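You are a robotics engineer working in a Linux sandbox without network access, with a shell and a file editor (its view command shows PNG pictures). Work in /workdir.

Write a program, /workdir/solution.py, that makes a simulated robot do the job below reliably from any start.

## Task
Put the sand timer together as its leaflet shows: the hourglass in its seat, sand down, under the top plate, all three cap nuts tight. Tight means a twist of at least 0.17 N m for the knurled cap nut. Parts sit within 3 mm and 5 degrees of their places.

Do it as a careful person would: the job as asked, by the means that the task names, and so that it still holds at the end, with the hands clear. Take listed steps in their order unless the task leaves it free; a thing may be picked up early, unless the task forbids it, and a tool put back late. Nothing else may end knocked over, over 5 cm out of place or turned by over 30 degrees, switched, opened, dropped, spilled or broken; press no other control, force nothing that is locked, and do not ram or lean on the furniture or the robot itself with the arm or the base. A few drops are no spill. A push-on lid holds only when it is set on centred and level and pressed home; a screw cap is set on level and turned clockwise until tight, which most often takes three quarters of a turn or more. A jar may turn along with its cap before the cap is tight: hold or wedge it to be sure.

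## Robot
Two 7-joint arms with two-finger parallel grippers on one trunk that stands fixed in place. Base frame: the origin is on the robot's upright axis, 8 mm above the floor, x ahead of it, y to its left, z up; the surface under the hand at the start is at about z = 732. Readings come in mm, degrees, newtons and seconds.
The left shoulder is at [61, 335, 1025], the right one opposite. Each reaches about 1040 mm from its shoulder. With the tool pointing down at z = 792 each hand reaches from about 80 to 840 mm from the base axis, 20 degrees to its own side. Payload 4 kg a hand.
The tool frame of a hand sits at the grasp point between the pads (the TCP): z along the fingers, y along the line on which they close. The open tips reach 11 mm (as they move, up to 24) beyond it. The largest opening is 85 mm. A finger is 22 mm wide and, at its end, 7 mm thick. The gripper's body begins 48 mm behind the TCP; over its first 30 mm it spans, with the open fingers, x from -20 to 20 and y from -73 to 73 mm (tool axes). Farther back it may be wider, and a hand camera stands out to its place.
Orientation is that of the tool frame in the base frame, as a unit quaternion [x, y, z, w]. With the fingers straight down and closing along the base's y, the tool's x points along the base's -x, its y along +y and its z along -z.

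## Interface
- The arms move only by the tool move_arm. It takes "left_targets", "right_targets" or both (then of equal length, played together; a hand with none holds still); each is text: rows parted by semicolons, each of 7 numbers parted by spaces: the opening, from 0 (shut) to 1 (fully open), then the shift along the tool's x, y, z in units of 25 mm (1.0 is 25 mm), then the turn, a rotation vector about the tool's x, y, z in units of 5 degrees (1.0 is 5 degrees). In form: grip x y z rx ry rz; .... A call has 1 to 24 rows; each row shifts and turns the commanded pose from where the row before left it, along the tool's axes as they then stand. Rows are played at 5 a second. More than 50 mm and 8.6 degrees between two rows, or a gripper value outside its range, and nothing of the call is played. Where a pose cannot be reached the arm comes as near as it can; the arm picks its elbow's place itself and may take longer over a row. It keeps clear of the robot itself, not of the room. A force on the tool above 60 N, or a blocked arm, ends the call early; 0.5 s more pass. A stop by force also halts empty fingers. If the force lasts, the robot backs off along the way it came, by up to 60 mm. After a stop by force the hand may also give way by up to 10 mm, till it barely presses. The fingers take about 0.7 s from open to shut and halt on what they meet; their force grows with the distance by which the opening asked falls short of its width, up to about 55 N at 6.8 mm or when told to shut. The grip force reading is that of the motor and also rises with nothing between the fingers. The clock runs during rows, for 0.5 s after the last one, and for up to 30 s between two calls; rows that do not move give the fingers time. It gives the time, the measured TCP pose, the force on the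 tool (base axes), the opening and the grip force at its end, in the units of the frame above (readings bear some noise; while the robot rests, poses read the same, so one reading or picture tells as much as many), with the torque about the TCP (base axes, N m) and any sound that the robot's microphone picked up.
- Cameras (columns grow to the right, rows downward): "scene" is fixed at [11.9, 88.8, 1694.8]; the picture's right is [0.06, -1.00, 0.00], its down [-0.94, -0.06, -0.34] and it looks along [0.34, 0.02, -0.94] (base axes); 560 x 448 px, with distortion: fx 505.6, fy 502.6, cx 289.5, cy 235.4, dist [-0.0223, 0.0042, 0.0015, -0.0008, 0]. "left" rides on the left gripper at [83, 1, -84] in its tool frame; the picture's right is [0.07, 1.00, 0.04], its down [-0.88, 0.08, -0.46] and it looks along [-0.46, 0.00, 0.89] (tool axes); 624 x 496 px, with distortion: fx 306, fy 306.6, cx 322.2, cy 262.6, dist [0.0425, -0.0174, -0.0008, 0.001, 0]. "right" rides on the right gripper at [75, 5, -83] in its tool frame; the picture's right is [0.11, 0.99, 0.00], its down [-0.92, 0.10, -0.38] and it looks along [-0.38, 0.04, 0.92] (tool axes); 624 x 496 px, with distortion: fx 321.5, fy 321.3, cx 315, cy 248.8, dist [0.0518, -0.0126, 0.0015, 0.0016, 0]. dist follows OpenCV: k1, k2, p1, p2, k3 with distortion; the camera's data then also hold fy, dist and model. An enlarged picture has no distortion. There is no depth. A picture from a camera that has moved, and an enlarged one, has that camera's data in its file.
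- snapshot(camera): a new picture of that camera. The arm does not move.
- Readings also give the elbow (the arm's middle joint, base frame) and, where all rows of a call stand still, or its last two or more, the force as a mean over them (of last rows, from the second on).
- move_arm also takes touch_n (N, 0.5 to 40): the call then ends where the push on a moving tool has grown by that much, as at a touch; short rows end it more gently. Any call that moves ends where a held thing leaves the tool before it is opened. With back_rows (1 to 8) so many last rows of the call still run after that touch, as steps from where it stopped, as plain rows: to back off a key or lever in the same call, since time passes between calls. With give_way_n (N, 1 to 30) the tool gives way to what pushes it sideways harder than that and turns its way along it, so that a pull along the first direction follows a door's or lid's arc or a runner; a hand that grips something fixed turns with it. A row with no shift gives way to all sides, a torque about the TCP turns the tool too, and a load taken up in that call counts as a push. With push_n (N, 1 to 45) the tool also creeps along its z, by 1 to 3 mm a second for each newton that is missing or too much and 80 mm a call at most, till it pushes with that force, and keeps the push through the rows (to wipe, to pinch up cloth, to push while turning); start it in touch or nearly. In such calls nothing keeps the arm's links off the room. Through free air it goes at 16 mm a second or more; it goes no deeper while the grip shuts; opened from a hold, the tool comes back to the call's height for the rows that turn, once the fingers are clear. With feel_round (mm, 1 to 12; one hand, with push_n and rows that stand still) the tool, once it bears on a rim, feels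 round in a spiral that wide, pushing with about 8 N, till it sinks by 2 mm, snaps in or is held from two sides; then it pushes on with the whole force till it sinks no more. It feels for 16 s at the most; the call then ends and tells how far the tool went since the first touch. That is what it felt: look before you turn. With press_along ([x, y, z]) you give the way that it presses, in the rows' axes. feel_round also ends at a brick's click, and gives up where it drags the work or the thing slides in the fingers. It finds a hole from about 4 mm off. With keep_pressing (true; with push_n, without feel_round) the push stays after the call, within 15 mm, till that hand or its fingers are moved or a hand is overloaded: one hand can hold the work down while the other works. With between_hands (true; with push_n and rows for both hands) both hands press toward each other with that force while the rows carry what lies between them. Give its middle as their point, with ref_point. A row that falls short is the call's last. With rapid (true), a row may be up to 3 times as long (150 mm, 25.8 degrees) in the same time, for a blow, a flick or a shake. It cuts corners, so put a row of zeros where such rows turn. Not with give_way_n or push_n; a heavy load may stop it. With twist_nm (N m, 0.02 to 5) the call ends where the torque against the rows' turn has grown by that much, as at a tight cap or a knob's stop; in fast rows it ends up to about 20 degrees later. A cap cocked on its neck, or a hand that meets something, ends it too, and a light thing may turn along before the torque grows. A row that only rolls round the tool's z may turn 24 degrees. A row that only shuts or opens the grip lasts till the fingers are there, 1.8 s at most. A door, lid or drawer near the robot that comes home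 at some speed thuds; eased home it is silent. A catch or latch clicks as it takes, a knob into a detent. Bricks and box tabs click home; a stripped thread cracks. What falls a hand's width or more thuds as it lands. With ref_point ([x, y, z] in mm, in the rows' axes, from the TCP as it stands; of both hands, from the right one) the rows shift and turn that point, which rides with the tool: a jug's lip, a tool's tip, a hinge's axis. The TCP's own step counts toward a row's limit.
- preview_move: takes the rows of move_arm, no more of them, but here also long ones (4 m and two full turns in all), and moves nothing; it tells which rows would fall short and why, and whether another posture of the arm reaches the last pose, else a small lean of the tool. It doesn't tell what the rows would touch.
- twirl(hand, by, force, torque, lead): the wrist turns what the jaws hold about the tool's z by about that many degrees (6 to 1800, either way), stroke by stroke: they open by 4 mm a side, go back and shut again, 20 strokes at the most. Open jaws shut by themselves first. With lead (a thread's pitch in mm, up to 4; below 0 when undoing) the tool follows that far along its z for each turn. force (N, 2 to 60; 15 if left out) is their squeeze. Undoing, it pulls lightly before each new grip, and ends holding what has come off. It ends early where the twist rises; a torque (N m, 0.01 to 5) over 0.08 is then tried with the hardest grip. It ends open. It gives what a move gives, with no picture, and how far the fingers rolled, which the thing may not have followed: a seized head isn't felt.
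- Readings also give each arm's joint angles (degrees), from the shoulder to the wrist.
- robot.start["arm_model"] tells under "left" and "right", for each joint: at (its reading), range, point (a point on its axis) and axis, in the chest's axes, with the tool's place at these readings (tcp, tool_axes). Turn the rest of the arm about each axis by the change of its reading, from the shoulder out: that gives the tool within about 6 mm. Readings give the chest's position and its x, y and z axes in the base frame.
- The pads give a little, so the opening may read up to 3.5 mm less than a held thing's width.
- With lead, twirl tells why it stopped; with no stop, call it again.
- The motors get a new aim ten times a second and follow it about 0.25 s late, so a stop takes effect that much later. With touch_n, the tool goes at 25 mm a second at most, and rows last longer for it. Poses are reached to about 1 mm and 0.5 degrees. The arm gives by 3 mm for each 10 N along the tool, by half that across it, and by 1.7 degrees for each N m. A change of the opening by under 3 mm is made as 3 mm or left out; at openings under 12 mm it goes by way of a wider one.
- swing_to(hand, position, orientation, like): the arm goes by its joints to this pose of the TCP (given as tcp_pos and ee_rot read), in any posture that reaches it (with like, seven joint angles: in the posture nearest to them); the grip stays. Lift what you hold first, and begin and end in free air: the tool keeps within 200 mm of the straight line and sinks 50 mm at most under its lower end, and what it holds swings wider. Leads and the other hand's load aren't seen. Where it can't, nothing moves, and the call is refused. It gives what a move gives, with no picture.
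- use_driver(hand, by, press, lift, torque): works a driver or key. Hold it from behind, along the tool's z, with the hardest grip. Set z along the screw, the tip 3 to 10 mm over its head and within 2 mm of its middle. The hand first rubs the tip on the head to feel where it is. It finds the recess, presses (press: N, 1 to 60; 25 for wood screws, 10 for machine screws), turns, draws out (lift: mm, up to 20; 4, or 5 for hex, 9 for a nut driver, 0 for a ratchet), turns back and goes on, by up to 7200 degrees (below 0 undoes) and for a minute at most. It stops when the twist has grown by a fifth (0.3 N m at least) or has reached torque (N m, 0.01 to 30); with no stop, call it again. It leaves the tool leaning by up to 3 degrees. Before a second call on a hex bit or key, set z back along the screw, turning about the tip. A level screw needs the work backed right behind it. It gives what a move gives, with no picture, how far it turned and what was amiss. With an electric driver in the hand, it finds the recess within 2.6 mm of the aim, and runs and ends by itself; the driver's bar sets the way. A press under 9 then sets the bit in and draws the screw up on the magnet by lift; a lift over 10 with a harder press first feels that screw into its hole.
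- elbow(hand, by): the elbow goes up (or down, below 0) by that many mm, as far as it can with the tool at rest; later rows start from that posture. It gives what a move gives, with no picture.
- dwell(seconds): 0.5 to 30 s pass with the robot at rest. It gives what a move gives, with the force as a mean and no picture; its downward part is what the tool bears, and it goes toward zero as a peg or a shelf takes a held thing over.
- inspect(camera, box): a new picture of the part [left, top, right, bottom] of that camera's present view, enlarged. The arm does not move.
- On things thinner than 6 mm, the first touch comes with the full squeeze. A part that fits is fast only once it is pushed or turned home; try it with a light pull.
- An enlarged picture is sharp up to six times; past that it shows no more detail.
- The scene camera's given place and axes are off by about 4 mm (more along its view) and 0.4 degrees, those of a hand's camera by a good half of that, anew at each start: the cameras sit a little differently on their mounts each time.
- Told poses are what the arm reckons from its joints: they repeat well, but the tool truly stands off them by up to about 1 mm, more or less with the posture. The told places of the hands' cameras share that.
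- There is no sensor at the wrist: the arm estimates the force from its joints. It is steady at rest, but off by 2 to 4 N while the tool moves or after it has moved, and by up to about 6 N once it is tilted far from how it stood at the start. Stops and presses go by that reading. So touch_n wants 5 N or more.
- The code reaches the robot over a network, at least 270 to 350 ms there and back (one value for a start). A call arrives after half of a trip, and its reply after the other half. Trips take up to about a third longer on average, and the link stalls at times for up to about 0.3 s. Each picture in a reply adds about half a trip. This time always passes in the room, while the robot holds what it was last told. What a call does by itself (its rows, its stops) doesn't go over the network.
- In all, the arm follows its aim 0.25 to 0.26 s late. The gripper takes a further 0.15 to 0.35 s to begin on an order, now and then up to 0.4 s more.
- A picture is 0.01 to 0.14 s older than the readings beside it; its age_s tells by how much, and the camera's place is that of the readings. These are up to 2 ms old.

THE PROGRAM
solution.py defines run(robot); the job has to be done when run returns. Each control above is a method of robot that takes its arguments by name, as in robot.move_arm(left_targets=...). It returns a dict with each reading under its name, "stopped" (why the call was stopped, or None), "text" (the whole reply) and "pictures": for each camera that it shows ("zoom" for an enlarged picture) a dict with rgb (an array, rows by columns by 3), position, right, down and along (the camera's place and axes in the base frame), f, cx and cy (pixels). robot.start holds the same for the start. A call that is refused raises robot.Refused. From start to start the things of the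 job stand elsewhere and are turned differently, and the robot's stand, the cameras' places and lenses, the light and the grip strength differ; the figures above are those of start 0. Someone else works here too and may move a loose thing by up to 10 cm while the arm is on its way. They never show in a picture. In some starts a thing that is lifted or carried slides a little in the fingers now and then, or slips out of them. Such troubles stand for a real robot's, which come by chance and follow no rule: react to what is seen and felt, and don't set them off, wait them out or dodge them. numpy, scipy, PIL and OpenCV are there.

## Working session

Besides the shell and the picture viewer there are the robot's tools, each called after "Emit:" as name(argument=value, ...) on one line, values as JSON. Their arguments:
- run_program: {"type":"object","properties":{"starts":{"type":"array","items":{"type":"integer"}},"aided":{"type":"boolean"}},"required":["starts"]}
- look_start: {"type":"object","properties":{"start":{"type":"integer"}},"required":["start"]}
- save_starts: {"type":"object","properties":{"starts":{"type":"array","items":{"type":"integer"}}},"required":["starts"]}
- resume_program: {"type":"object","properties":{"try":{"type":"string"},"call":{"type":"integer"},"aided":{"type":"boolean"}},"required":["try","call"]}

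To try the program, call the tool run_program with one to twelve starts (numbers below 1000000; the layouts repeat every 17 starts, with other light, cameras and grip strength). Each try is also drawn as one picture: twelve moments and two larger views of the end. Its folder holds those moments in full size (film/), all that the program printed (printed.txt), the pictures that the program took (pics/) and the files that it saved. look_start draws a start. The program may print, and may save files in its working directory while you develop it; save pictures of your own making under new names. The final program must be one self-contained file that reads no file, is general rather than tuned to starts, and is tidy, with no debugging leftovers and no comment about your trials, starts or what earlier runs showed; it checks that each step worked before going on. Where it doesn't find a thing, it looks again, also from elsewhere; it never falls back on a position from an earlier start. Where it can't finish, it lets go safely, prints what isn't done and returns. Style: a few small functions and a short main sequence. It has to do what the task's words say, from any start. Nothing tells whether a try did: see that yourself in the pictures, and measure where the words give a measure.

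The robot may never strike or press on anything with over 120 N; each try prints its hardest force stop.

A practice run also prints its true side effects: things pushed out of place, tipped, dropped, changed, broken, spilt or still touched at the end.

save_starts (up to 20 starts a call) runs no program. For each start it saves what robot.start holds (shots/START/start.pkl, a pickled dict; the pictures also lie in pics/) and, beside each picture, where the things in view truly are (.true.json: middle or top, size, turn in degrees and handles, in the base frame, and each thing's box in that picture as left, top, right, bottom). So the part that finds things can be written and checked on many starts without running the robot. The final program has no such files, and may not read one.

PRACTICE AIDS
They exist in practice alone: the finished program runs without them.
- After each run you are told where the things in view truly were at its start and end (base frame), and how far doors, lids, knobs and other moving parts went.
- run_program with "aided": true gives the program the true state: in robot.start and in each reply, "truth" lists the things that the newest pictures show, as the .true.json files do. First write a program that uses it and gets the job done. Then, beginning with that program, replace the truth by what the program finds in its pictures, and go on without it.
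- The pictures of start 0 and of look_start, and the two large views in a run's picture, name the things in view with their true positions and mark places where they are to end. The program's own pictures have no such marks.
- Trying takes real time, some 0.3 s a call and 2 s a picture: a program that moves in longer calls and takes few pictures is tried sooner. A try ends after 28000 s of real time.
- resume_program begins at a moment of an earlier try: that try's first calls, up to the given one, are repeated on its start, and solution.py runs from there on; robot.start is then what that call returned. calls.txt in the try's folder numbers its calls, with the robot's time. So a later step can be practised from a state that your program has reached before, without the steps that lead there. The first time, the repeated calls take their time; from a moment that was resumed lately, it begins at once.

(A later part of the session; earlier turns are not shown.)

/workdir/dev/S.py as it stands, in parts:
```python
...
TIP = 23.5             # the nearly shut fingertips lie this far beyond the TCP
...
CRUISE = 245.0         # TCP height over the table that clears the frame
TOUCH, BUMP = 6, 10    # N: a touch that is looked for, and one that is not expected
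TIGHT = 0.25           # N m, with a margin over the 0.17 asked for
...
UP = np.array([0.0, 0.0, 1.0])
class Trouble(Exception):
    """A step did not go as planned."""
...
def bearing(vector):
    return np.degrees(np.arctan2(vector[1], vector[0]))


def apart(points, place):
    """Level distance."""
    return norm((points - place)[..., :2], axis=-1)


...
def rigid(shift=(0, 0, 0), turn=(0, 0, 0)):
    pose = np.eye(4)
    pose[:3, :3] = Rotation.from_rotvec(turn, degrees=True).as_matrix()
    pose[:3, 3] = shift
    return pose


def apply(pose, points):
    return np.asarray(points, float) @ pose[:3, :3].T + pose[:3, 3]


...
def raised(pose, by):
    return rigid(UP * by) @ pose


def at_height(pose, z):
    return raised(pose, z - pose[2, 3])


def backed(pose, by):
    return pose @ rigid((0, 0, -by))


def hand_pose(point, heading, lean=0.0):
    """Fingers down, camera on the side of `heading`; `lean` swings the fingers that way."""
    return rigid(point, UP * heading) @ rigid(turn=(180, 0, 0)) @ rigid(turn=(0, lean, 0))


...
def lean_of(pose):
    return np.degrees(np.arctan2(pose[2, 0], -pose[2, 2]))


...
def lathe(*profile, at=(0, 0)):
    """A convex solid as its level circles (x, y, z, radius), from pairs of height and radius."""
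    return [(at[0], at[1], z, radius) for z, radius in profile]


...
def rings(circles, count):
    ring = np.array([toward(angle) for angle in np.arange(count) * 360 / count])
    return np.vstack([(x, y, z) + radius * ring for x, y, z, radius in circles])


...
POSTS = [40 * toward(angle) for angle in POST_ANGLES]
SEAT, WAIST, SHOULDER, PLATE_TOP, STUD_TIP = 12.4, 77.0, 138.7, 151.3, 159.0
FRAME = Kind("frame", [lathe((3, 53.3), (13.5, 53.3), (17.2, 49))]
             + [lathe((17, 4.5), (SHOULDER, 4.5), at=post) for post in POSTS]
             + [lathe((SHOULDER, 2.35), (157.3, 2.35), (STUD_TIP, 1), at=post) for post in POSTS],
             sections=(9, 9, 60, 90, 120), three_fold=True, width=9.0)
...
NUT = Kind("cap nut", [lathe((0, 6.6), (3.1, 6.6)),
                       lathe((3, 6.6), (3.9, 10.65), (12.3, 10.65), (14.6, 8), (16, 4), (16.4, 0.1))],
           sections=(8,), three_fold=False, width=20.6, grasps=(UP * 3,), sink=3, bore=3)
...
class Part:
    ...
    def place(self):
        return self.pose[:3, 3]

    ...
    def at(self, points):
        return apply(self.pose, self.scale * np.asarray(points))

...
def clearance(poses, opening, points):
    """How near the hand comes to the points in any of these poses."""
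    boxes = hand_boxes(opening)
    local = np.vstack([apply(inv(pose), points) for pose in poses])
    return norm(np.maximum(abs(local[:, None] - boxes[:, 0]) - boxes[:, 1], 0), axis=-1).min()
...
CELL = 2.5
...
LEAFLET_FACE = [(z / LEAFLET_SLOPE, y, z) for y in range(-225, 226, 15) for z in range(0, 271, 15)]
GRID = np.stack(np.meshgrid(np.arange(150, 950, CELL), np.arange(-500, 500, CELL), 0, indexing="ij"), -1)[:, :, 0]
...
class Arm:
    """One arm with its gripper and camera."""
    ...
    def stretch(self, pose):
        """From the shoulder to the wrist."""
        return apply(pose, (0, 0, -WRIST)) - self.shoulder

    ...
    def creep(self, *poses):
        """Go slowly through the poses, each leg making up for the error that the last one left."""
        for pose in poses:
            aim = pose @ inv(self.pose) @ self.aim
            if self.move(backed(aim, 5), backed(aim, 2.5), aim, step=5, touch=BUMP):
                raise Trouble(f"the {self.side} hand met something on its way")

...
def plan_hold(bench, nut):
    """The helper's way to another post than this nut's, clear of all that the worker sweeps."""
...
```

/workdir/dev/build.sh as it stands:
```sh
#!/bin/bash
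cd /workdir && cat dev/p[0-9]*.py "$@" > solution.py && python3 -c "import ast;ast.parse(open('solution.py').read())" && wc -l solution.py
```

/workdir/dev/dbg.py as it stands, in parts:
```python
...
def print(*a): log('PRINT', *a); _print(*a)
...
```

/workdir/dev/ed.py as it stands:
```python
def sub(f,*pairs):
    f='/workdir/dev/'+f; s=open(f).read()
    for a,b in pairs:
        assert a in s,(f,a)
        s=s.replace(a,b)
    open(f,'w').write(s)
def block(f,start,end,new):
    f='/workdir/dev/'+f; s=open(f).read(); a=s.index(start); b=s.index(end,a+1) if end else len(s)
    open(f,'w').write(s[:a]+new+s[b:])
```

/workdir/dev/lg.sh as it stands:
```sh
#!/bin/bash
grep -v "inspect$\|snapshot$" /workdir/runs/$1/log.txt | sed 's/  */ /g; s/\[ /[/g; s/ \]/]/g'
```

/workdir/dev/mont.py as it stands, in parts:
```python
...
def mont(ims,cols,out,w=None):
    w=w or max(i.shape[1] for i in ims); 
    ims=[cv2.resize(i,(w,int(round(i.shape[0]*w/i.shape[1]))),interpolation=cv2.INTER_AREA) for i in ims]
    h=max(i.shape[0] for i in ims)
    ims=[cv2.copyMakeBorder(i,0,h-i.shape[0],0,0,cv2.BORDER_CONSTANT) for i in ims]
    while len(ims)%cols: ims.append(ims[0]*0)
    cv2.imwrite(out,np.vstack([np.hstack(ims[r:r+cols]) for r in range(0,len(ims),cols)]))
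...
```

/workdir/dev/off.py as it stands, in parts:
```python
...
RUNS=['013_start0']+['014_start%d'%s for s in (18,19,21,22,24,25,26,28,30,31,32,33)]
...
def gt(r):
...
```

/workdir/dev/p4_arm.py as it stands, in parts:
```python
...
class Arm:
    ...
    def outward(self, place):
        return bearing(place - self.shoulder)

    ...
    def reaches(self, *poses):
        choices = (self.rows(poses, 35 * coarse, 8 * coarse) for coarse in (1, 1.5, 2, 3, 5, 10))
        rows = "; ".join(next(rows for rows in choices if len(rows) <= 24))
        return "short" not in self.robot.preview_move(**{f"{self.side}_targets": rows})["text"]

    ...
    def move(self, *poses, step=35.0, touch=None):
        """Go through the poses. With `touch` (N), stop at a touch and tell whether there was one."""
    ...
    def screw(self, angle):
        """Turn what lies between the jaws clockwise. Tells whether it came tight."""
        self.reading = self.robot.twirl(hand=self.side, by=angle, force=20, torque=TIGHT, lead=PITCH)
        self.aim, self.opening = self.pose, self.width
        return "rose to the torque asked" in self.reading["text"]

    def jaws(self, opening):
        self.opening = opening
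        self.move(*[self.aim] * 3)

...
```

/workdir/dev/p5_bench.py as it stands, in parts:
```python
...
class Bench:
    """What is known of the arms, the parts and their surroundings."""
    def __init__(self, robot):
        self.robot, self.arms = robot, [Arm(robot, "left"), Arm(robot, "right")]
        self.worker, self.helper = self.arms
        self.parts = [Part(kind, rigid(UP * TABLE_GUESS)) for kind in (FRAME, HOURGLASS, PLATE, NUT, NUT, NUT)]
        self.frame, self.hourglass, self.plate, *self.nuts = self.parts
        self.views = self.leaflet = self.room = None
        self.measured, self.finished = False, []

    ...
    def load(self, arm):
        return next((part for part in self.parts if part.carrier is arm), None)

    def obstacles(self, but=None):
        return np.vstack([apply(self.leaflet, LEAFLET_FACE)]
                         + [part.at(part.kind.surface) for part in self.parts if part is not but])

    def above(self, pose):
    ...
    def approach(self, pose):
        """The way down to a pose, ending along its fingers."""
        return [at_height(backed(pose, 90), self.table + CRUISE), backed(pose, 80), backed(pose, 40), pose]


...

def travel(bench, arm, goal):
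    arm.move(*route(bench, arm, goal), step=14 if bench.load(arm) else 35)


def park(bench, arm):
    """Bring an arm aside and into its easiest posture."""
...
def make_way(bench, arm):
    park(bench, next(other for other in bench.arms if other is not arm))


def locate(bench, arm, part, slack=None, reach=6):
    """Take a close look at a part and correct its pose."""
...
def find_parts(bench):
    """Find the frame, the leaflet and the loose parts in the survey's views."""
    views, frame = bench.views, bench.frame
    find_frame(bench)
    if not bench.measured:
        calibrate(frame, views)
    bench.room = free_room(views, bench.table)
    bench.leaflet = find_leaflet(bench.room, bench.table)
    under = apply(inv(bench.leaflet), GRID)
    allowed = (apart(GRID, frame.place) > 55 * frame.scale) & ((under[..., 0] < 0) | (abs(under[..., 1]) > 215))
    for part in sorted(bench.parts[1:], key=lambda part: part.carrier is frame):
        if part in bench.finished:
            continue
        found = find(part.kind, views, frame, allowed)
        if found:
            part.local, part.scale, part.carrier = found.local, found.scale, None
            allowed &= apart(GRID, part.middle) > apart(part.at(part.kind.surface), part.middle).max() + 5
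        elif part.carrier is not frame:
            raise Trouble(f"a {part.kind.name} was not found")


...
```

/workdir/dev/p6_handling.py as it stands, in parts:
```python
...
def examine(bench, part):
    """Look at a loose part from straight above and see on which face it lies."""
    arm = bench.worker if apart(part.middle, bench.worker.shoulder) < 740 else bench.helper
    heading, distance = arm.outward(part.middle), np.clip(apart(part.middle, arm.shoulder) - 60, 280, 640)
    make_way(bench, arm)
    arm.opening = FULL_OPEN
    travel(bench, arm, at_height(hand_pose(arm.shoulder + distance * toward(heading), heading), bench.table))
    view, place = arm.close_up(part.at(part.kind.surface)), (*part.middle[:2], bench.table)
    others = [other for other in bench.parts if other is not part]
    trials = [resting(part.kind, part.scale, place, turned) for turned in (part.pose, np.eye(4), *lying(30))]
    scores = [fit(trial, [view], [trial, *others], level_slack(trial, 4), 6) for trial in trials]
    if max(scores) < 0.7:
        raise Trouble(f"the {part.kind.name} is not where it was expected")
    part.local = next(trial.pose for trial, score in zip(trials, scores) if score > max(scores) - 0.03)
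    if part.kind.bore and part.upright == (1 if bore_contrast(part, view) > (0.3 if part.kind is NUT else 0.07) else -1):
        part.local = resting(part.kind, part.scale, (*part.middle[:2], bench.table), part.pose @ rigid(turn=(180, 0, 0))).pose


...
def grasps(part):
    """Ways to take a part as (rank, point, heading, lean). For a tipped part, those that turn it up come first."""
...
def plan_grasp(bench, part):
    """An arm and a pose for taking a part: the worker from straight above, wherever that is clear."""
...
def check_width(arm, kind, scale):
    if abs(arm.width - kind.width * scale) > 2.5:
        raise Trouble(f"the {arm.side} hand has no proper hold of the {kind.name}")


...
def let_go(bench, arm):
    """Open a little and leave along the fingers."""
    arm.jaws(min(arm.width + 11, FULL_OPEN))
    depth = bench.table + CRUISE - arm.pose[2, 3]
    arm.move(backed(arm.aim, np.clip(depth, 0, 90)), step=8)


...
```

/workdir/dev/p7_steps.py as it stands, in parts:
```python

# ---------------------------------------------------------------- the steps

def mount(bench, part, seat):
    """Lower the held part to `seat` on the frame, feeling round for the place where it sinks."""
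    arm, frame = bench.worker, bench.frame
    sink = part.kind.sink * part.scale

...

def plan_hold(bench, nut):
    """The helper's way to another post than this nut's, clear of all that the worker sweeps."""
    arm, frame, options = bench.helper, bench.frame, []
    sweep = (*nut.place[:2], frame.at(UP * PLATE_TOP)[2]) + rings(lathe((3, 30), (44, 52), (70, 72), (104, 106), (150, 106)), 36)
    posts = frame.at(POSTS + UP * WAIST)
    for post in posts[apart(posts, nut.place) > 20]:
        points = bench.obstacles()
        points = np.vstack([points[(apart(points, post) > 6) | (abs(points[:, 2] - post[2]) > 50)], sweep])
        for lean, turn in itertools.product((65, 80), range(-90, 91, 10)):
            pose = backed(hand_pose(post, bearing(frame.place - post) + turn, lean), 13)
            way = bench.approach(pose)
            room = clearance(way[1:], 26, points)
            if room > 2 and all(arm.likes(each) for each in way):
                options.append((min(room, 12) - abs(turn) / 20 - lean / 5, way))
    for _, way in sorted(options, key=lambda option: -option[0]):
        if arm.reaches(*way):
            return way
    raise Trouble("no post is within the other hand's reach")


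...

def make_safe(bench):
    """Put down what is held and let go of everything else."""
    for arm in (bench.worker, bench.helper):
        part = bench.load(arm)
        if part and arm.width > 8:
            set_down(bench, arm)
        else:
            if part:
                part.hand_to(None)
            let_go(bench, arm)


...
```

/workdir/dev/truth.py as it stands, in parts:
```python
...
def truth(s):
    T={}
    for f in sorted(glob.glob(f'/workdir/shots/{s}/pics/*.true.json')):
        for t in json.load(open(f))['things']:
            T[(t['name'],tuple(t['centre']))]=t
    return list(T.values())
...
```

View /workdir/runs/019_start3/film/09_791s.png

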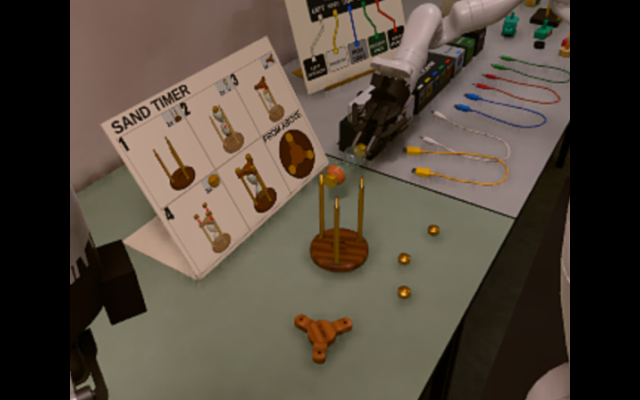

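```bash
cd /workdir; dev/lg.sh 019_start1 | awk '/EXAM hourglass/{c++} c>=2' | grep -v ERR | cut -c1-230 | sed -n 26,36p; ls runs/019_start3/pics | sed -n 100,150p | tr '\n' ' '; python3 - <<'E'
import pickle
r=pickle.load(open('/workdir/runs/019_start3/rec.pkl','rb'))
print(r[309][2]['text']); print(r[309][2].keys()); print(r[309][2]['pictures'].keys())
E
```

```text
249 _run>tip_glass>pick>jaws r t590 [631.5, -190.4, 873.1] h81.6 l-30.0 F [-2.0, -0.7, 2.3] w 24.8 84.8 q7 41.2 ez 1216.1
250 _run>tip_glass>pick r t592 [634.4, -169.8, 917.2] h81.6 l-30.0 F [-4.3, -3.2, 1.1] w 24.8 85.2 q7 45.2 ez 1217.8
251 _run>tip_glass>set_down>free_spot>reaches preview_move every row is in reach
252 _run>tip_glass>set_down>travel r t597 [620.8, -277.3, 914.3] h83.8 l60.0 F [0.9, -3.2, 2.6] w 24.8 85.0 q7 83.2 ez 1110.1
253 _run>tip_glass>set_down>creep r t603 [620.6, -282.1, 794.8] h83.3 l59.8 F [1.0, -3.0, 2.6] w 24.8 84.7 q7 89.8 ez 1032.9
254 _run>tip_glass>set_down>creep r t604 [621.8, -282.0, 792.9] h83.0 l59.4 F [0.4, -1.3, 3.8] w 24.8 84.4 q7 90.2 ez 1034.1 stopped in row 3 (right hand): TOUCH t
PRINT TROUBLE the right hand met something on its way
255 _run>withdraw>make_safe>set_down>free_spot>reaches preview_move every row is in reach
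256 _run>withdraw>make_safe>set_down>travel r t608 [620.6, -278.2, 914.4] h83.7 l59.7 F [0.8, -1.6, 0.9] w 24.8 84.8 q7 83.4 ez 1114.9
257 _run>withdraw>make_safe>set_down>creep r t614 [620.0, -282.4, 794.3] h83.7 l60.1 F [0.6, -1.6, 1.7] w 24.8 84.5 q7 90.7 ez 1032.0
258 _run>withdraw>make_safe>set_down>creep r t615 [620.6, -282.7, 793.1] h83.6 l59.7 F [-1.1, -2.5, 3.0] w 24.8 85.0 q7 91.1 ez 1033.9 stopped in row 3 (right hand): TOUCH t
311_left.png 318_right.json 318_right.png 320_right.json 320_right.png 322_right.json 322_right.png 324_right.json 324_right.png 326_zoom.json 326_zoom.png 328_zoom.json 328_zoom.png 333_zoom.json 333_zoom.png 349_zoom.json 349_zoom.png 390_left.json 390_left.png 392_left.json 392_left.png 394_left.json 394_left.png 396_left.json 396_left.png 403_right.json 403_right.png 406_right.json 406_right.png 408_right.json 408_right.png 410_right.json 410_right.png 416_left.json 416_left.png 418_left.json 418_left.png 420_left.json 420_left.png 422_left.json 422_left.png 429_right.json 429_right.png 432_right.json 432_right.png 435_right.json 435_right.png 438_right.json 438_right.png 440_zoom.json 440_zoom.png t: 719.7
left_tcp_pos: [380.1, 520.0, 1079.6]
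left_ee_rot: [0.866, 0.499, -0.002, -0.001]
left_wrist_force: [1.0, 1.1, -0.4]
left_ft_torque: [-0.06, 0.15, 0.02]
left_gripper_width: 85.2
left_grip_force: 0.1
left_joint angles: [-25.6, 8.5, 6.2, 91.0, -0.8, 80.7, -28.0]
left_elbow: [114.0, 362.0, 1441.0]
right_tcp_pos: [547.7, -263.6, 820.2]
right_ee_rot: [0.628, 0.603, 0.355, -0.341]
right_wrist_force: [-0.3, 1.1, 2.0]
right_ft_torque: [-0.14, -0.16, 0.12]
right_gripper_width: 25.6
right_grip_force: 44.5
right_joint angles: [-57.4, 86.6, -74.7, 90.0, 24.1, 53.3, 86.2]
right_elbow: [277.1, -689.1, 1056.0]
right joints allow a turn about the tool's z of: [330.0, -120.0]
chest position: [-0.0, -0.1, 1024.9]
chest axes: [[1.0, 0.0, 0.0], [0.0, 1.0, 0.0], [0.0, 0.0, 1.0]]
stopped in row 24 (right hand): the force on the tool changed by as much as was asked; the commanded pose now lies on the row's line, as far along as the tool got
dict_keys(['stopped', 'text', 't', 'left_tcp_pos', 'left_ee_rot', 'left_wrist_force', 'left_ft_torque', 'left_gripper_width', 'left_grip_force', 'left_joint angles', 'left_elbow', 'right_tcp_pos', 'right_ee_rot', 'right_wrist_force', 'right_ft_torque', 'right_gripper_width', 'right_grip_force', 'right_joint angles', 'right_elbow', "right joints allow a turn about the tool's z of", 'chest position', 'chest axes', 'stopped in row 24 (right hand)', 'truth', 'pictures'])
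dict_keys([])
```

```bash
cd /workdir; ls shots | tr '\n' ' '; python3 - <<'E'
import cv2,numpy as np
ims=[]
for s in range(17):
    im=cv2.imread(f'/workdir/shots/{s}/pics/000_scene.png')[20:300]
    cv2.putText(im,str(s),(5,25),0,0.9,(255,255,0),2); ims.append(cv2.resize(im,(420,210),interpolation=cv2.INTER_AREA))
ims.append(ims[0]*0)
cv2.imwrite('/tmp/a.png',np.vstack([np.hstack(ims[i:i+3]) for i in range(0,18,3)]))
E
cat dev/truth.py
```

```text
0 1 10 11 12 13 14 15 16 17 18 19 2 20 21 22 23 24 25 26 27 28 29 3 30 31 32 33 4 5 6 7 8 9 import json,glob
def truth(s):
    T={}
    for f in sorted(glob.glob(f'/workdir/shots/{s}/pics/*.true.json')):
        for t in json.load(open(f))['things']:
            T[(t['name'],tuple(t['centre']))]=t
    return list(T.values())
if __name__=='__main__':
  for s in range(17):
    print('--',s)
    for t in sorted(truth(s),key=lambda t:t['name']):
        if any(k in t['name'] for k in ['sand timer','hourglass','top plate','cap nut','leaflet']):
            print('  ',t['name'],t['centre'],t.get('size'),t.get('yaw'),t.get('tilt'),t.get('foot_top_z'))
    print('    others:',sorted({t['name'] for t in truth(s)}-{'sand timer frame','hourglass','three-armed top plate','knurled cap nut','leaflet'}))
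```

View /tmp/a.png

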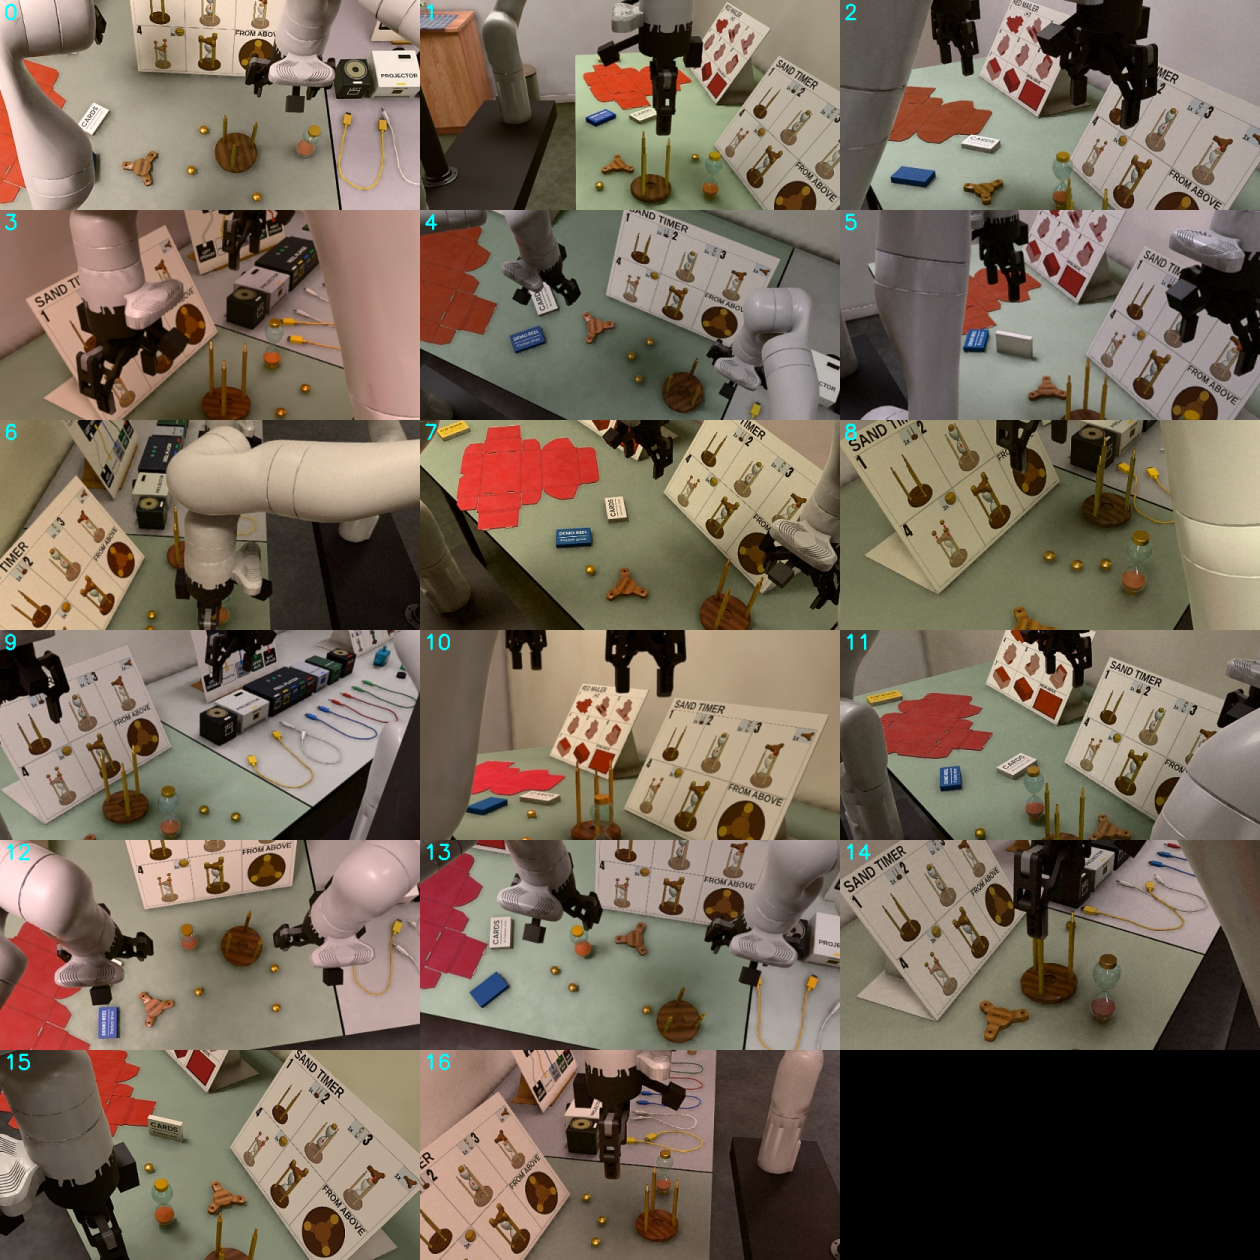

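```bash
cd /workdir/dev; python3 - <<'E'
from truth import truth
for s in (0,3,9,15):
    print('--',s)
    for t in sorted(truth(s),key=lambda t:t['centre'][1]):
        if abs(t['centre'][1])<650 and 'nut' not in t['name']: print('  ',t['name'],t['centre'],t.get('size'),t.get('yaw'),t.get('foot_top_z'))
E
cat t6.py
```

```text
-- 0
   hourglass [403.0, -112.0, 801.0] [47.0, 47.0, 139.0] 152.0 [731.0, 871.0]
   sand timer frame [385.0, 70.0, 817.0] [114.0, 114.0, 170.0] -161.0 [731.0, 902.0]
   leaflet [725.0, 161.0, 864.0] [420.0, 193.0, 265.0] -90.0 [731.0, 997.0]
   three-armed top plate [328.0, 326.0, 738.0] [101.0, 88.0, 14.0] -3.0 [732.0, 745.0]
   demo reel box [316.0, 452.0, 756.0] [83.0, 49.0, 15.0] 6.0 [731.0, 780.0]
   business card box [461.0, 472.0, 739.0] [85.0, 53.0, 15.0] -24.0 [731.0, 746.0]
   red mailer right lid wing [498.0, 604.0, 733.0] None None None
   red mailer right back ear [408.0, 619.0, 733.0] None None None
   red mailer right outer wall [319.0, 634.0, 733.0] None None None
-- 3
   white sound plug [474.0, -451.0, 745.0] [12.0, 10.0, 54.0] -102.0 [740.0, 750.0]
   yellow video lead [349.0, -394.0, 744.0] None None None
   yellow video plug [486.0, -390.0, 746.0] [21.0, 12.0, 49.0] -67.0 [740.0, 751.0]
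   yellow video plug [435.0, -321.0, 746.0] [21.0, 12.0, 49.0] -79.0 [740.0, 751.0]
   hourglass [448.0, -194.0, 805.0] [44.0, 44.0, 130.0] 98.0 [740.0, 870.0]
   leaflet [734.0, -47.0, 872.0] [420.0, 193.0, 265.0] -92.0 [740.0, 1005.0]
   sand timer frame [474.0, -15.0, 819.0] [107.0, 107.0, 159.0] 21.0 [740.0, 899.0]
   three-armed top plate [491.0, 138.0, 746.0] [95.0, 82.0, 13.0] 75.0 [740.0, 752.0]
   demo reel box [335.0, 404.0, 747.0] [80.0, 47.0, 15.0] 26.0 [740.0, 755.0]
   business card box [493.0, 408.0, 748.0] [91.0, 56.0, 17.0] 17.0 [740.0, 756.0]
   red mailer right inner wall [506.0, 527.0, 741.0] None None None
   red mailer right wall top [493.0, 559.0, 741.0] None None None
   red mailer right front ear [393.0, 565.0, 741.0] None None None
-- 9
   white sound plug [447.0, -627.0, 750.0] [12.0, 10.0, 54.0] -149.0 [744.0, 756.0]
   white sound lead [377.0, -606.0, 746.0] None None None
   yellow video plug [497.0, -564.0, 750.0] [21.0, 12.0, 49.0] -118.0 [744.0, 755.0]
   yellow video lead [370.0, -460.0, 747.0] None None None
   yellow video plug [459.0, -411.0, 750.0] [21.0, 12.0, 49.0] -125.0 [744.0, 755.0]
   leaflet [728.0, -69.0, 877.0] [420.0, 193.0, 265.0] -83.0 [744.0, 1009.0]
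   hourglass [392.0, -64.0, 811.0] [45.0, 45.0, 134.0] -117.0 [744.0, 878.0]
   sand timer frame [530.0, -42.0, 826.0] [110.0, 110.0, 163.0] 66.0 [744.0, 907.0]
   three-armed top plate [487.0, 122.0, 750.0] [97.0, 84.0, 13.0] -42.0 [744.0, 757.0]
   demo reel box [352.0, 207.0, 751.0] [86.0, 51.0, 15.0] 5.0 [744.0, 759.0]
   business card box [466.0, 295.0, 752.0] [85.0, 53.0, 16.0] -16.0 [744.0, 760.0]
   red mailer right inner wall [524.0, 408.0, 745.0] None None None
   red mailer right front ear [405.0, 421.0, 745.0] None None None
-- 15
   yellow video lead [540.0, -460.0, 746.0] None None None
   sand timer frame [631.0, -173.0, 825.0] [110.0, 110.0, 163.0] 2.0 [743.0, 906.0]
   three-armed top plate [722.0, 5.0, 750.0] [97.0, 84.0, 13.0] -7.0 [743.0, 756.0]
   hourglass [575.0, 6.0, 810.0] [45.0, 45.0, 133.0] -149.0 [743.0, 877.0]
   demo reel box [472.0, 240.0, 767.0] [80.0, 47.0, 17.0] 6.0 [743.0, 790.0]
   business card box [700.0, 256.0, 772.0] [92.0, 57.0, 16.0] -48.0 [743.0, 801.0]
   red mailer right front ear [563.0, 355.0, 745.0] None None None
from off import *
from S import *
import time
ims=[]
for r in RUNS:
    arms,V=load(r); G=gt(r); t=time.time()
    b=Bench(arms['left'].robot); b.arms=[arms['left'],arms['right']]; b.views=V[:8]
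    find_parts(b); b.worker,b.helper=sorted(b.arms,key=lambda a:apart(a.shoulder,b.frame.place))
    line=f'{r[-7:]} {b.worker.side} {b.frame.place-G["frame"][0]} {time.time()-t:.1f}s'
    for p in b.parts[1:]:
        S.make_way=lambda *a:0; Arm.reaches=lambda *a:True; a,pose=plan_grasp(b,p); line+=f' | {p.kind.name[:3]} {a.side[0]} tw{a.twist(pose):.0f} l{np.degrees(np.arcsin(pose[2,0])):.0f} c{clearance(b.approach(pose),40,b.obstacles(p)):.0f}'
    print(line,f'{time.time()-t:.1f}s')
    ims.append(cv2.applyColorMap((b.room[::-1,::-1]*3).clip(0,255).astype(np.uint8),cv2.COLORMAP_JET)*(b.room[::-1,::-1,None]>0))
mont(ims,5,'a.png',300)
```

```bash
cd /workdir/dev; python3 - <<'E'
from ed import *
sub('p5_bench.py',
('''        return np.vstack([apply(self.leaflet, LEAFLET_FACE)]
                         + [part.at(part.kind.surface) for part in self.parts if part is not but])
''','''        parts = [part.at(part.kind.surface) for part in self.parts if part is not but]
        return np.vstack([apply(self.leaflet, LEAFLET_FACE), self.clutter, *parts])
'''),
('self.views = self.leaflet = self.room = None','self.views = self.leaflet = self.room = self.clutter = None'),
('''            raise Trouble(f"a {part.kind.name} was not found")
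''','''            raise Trouble(f"the {part.kind.name} was not found")
    unknown = (bench.room == 0) & np.all([apart(GRID, part.middle) > 85 for part in bench.parts], 0)
    bench.clutter = GRID[::8, ::8][(unknown & (abs(under[..., 1]) > 215))[::8, ::8]] + UP * (bench.table + CLUTTER)
'''))
sub('p0_head.py',('TOUCH, BUMP =','CLUTTER = 100.0        # things that are not part of the job are taken to be this high\nTOUCH, BUMP ='))
sub('p6_handling.py',('''    travel(bench, arm, goal)
    arm.creep(raised(goal, 20))''','''    bench.room[apart(GRID, goal[:3, 3]) < 50] = 0
    travel(bench, arm, goal)
    arm.creep(raised(goal, 20))'''),
('(0.3 if part.kind is NUT else 0.07)','(0.3 if part.kind is NUT else 0.1)'))
E
cat > t15.py <<'E'
from off import *
from S import *
import time
ims=[]
for r in RUNS:
    arms,V=load(r); G=gt(r); t=time.time()
    b=Bench(arms['left'].robot); b.arms=[arms['left'],arms['right']]; b.views=V[:8]
    find_parts(b); b.worker,b.helper=sorted(b.arms,key=lambda a:apart(a.shoulder,b.frame.place))
    line=f'{r[-7:]} {b.worker.side} {len(b.clutter)} {time.time()-t:.1f}s'
    S.make_way=lambda *a:0; Arm.reaches=lambda *a:True
    for p in b.parts[1:]:
        a,pose=plan_grasp(b,p); line+=f' | {p.kind.name[:3]} {a.side[0]} l{lean_of(pose):.0f} c{clearance(b.approach(pose),40,b.obstacles(p)):.0f}'
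    line+=f' {time.time()-t:.1f}s'
    im=cv2.applyColorMap((b.room*3).clip(0,255).astype(np.uint8),cv2.COLORMAP_JET)*(b.room[...,None]>0)
    px=lambda c:(int((c[1]+500)/CELL),int((c[0]-150)/CELL))
    for c in b.clutter: cv2.circle(im,px(c),1,(255,255,255),-1)
    f=b.frame
    b.hourglass.local,b.hourglass.carrier=rigid(UP*SEAT*f.scale),f; b.plate.local,b.plate.carrier=rigid(UP*SHOULDER*f.scale),f
    for n,post in zip(b.nuts,POSTS):
        n.local,n.carrier=rigid(f.scale*(post+UP*156)),f
        try:
            way=plan_hold(b,n); line+=f' | hold l{lean_of(way[-1]):.0f} c{clearance(way[1:],26,np.vstack([b.clutter,apply(b.leaflet,LEAFLET_FACE)])):.0f} r{norm(b.helper.stretch(way[-1])):.0f}'
            cv2.line(im,px(way[-1][:3,3]),px(apply(way[-1],(0,0,-300))),(255,0,255),2)
        except Trouble as e: line+=' | NO HOLD'
    print(line,f'{time.time()-t:.1f}s')
    ims.append(im[::-1,::-1])
mont(ims,4,'/tmp/a.png',310)
E
python3 t15.py
```

```text
_start0 left 758 3.1s | hou l l0 c67 | top r l15 c36 | cap l l0 c30 | cap l l0 c21 | cap l l0 c34 6.8s | hold l65 c114 r473 | hold l65 c29 r448 | hold l65 c114 r473 8.2s
start18 right 603 3.1s | hou r l0 c62 | top r l0 c29 | cap r l0 c52 | cap l l0 c37 | cap r l0 c37 5.9s | hold l65 c64 r330 | hold l65 c80 r638 | hold l65 c64 r330 7.2s
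start19 right 623 2.7s | hou r l0 c98 | top r l0 c70 | cap r l0 c37 | cap r l0 c41 | cap r l0 c41 6.3s | hold l65 c101 r533 | hold l65 c25 r665 | hold l65 c101 r533 7.7s
start21 right 616 2.6s | hou r l0 c59 | top r l0 c67 | cap r l0 c32 | cap r l0 c36 | cap r l0 c31 5.7s | hold l65 c95 r375 | hold l65 c29 r663 | hold l65 c95 r375 7.0s
start22 right 559 2.6s | hou r l0 c42 | top r l0 c57 | cap r l0 c29 | cap l l0 c29 | cap l l0 c22 5.6s | hold l65 c144 r483 | hold l65 c44 r591 | hold l65 c144 r483 6.9s
start24 right 604 2.6s | hou r l0 c75 | top r l0 c45 | cap r l0 c25 | cap r l-15 c11 | cap r l0 c34 5.6s | hold l65 c71 r594 | hold l65 c28 r561 | hold l65 c71 r594 6.9s
start25 right 688 2.7s | hou r l0 c112 | top r l0 c102 | cap r l15 c13 | cap r l0 c33 | cap r l0 c33 6.6s | hold l65 c91 r488 | hold l65 c18 r401 | hold l65 c91 r488 8.1s
start26 right 573 3.1s | hou r l0 c65 | top r l0 c33 | cap r l0 c32 | cap r l0 c44 | cap r l0 c58 6.8s | hold l65 c57 r333 | hold l65 c22 r532 | hold l65 c57 r333 8.3s
start28 left 748 3.1s | hou l l0 c41 | top l l0 c22 | cap l l0 c49 | cap l l0 c25 | cap r l0 c41 6.7s | hold l65 c37 r306 | hold l65 c27 r595 | hold l65 c27 r595 8.3s
start30 right 746 3.0s | hou l l0 c126 | top r l0 c62 | cap r l0 c30 | cap r l0 c15 | cap l l0 c18 6.5s | hold l65 c144 r332 | hold l65 c14 r557 | hold l65 c144 r332 8.0s
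start31 right 656 3.1s | hou r l0 c52 | top r l0 c16 | cap r l0 c31 | cap l l0 c30 | cap r l0 c36 6.7s | hold l65 c41 r442 | hold l65 c78 r585 | hold l65 c41 r442 8.2s
start32 right 715 3.1s | hou r l0 c83 | top r l15 c22 | cap r l0 c30 | cap r l0 c36 | cap l l0 c55 6.4s | hold l65 c97 r590 | hold l65 c19 r697 | hold l65 c97 r590 8.0s
start33 right 663 3.0s | hou r l0 c53 | top r l0 c87 | cap r l0 c30 | cap r l0 c35 | cap r l0 c31 6.8s | NO HOLD | hold l65 c82 r552 | hold l65 c82 r552 8.3s
```

View /tmp/a.png

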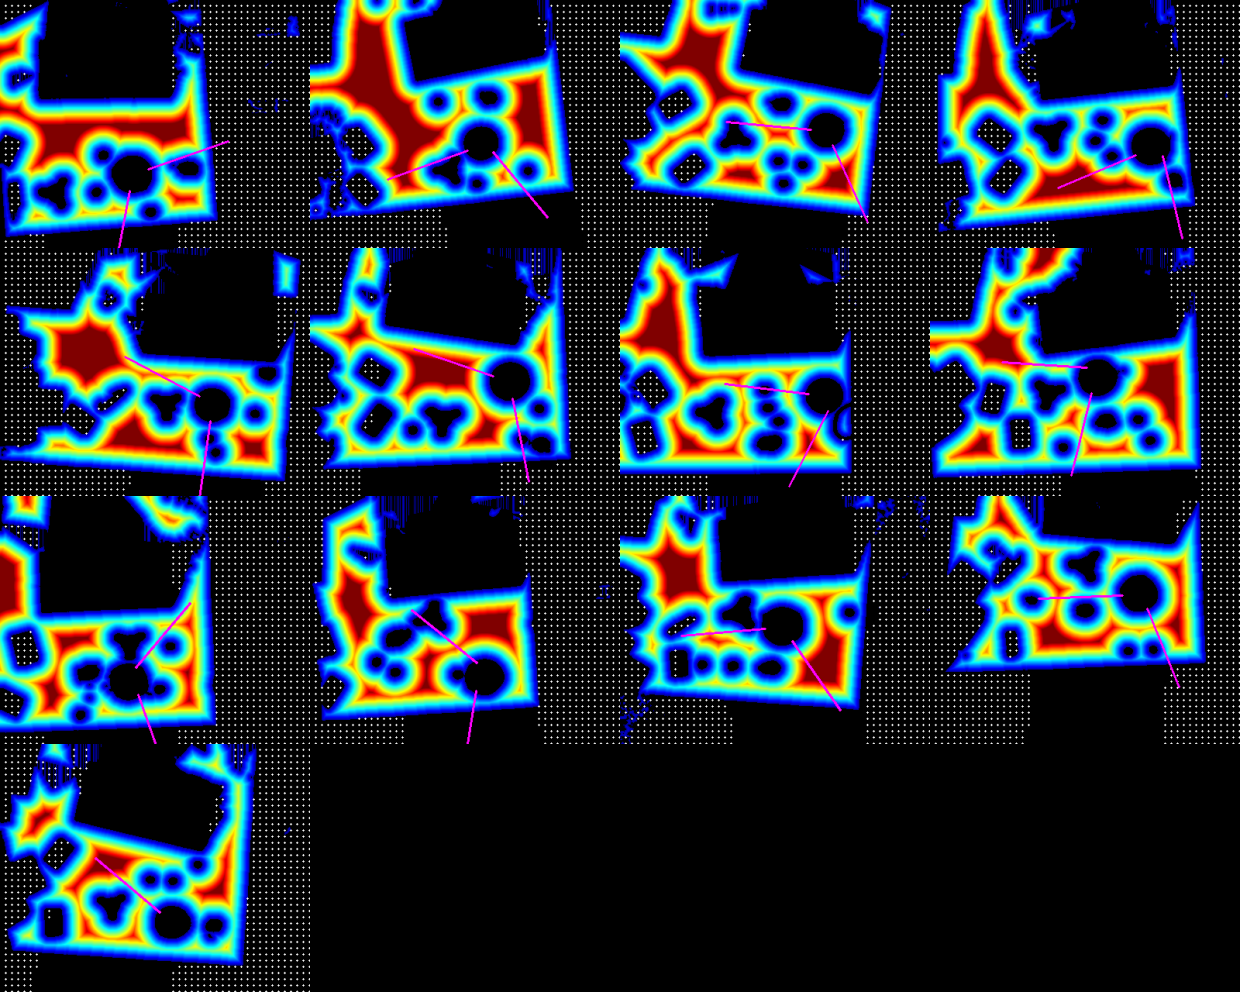

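```bash
cd /workdir/dev; python3 - <<'E'
from ed import *
block('p7_steps.py','def plan_hold(','def make_safe(','''def plan_hold(bench, arm, nut):
    """An arm's way to another post than this nut's, clear of all that the turning hand sweeps, if there is one."""
    frame, options = bench.frame, []
    sweep = (*nut.place[:2], frame.at(UP * PLATE_TOP)[2]) + rings(SWEEP, 36)
    posts = frame.at(POSTS + UP * WAIST)
    for post in posts[apart(posts, nut.place) > 20]:
        points = bench.obstacles()
        points = np.vstack([points[(apart(points, post) > 6) | (abs(points[:, 2] - post[2]) > 50)], sweep])
        for lean, turn in itertools.product((65, 80), range(-90, 91, 10)):
            way = bench.approach(backed(hand_pose(post, bearing(frame.place - post) + turn, lean), 13))
            room = clearance(way[1:], arm.opening, points) if all(map(arm.likes, way)) else 0
            if room > 2:
                options.append((min(room, 12) - abs(turn) / 20 - lean / 5, way))
    return next((way for _, way in sorted(options, key=lambda option: -option[0]) if arm.reaches(*way)), None)


def hold_frame(bench, nut):
    """Bring one hand over the nut and let the other grip a post. Gives the two in this order."""
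    frame = bench.frame
    for turner, holder in ((bench.worker, bench.helper), (bench.helper, bench.worker)):
        make_way(bench, turner)
        travel(bench, turner, hand_pose(nut.place, turner.outward(nut.place)))
        locate(bench, turner, frame)
        holder.opening = 26
        way = plan_hold(bench, holder, nut)
        if way:
            holder.move(way[0])
            locate(bench, turner, frame)
            holder.creep(*way[1:])
            holder.jaws(0)
            check_width(holder, FRAME, frame.scale)
            return turner, holder
    raise Trouble("no post is within reach")


def tighten(bench, nut):
    """With the frame held, turn the nut down until it is tight."""
    arm, holder = hold_frame(bench, nut)

    def on_nut():
        return backed(hand_pose(nut.at(NUT.grasps[0]), arm.outward(nut.place)), TIP)

    def gap_under_nut():
        arm.opening = NUT.width * nut.scale + 12
        arm.move(at_height(arm.aim, on_nut()[2, 3] + 30), raised(on_nut(), 30), step=10)
        locate(bench, arm, bench.frame)
        locate(bench, arm, nut, (0.2, 0.2, 3, 0, 0, 0), reach=3)
        return nut.local[2, 3] - PLATE_TOP * nut.scale

    gap = gap_under_nut()
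    for _ in range(8):
        arm.creep(*[raised(on_nut(), height) for height in (18, 6, 0)])
        tight = arm.screw(900)
        gap = gap_under_nut()
        if tight:
            break
    let_go(bench, holder)
    park(bench, holder)
    if not tight or gap > 2:
        raise Trouble("the nut does not come down tight on the plate")


''')
sub('p7_steps.py',('''# ---------------------------------------------------------------- the steps

''','''# ---------------------------------------------------------------- the steps

SWEEP = lathe((3, 30), (44, 52), (70, 72), (104, 106), (150, 106))   # the room that a hand needs to turn a nut


'''))
E
./build.sh dev/dbg.py
```

```text
1135 solution.py
```

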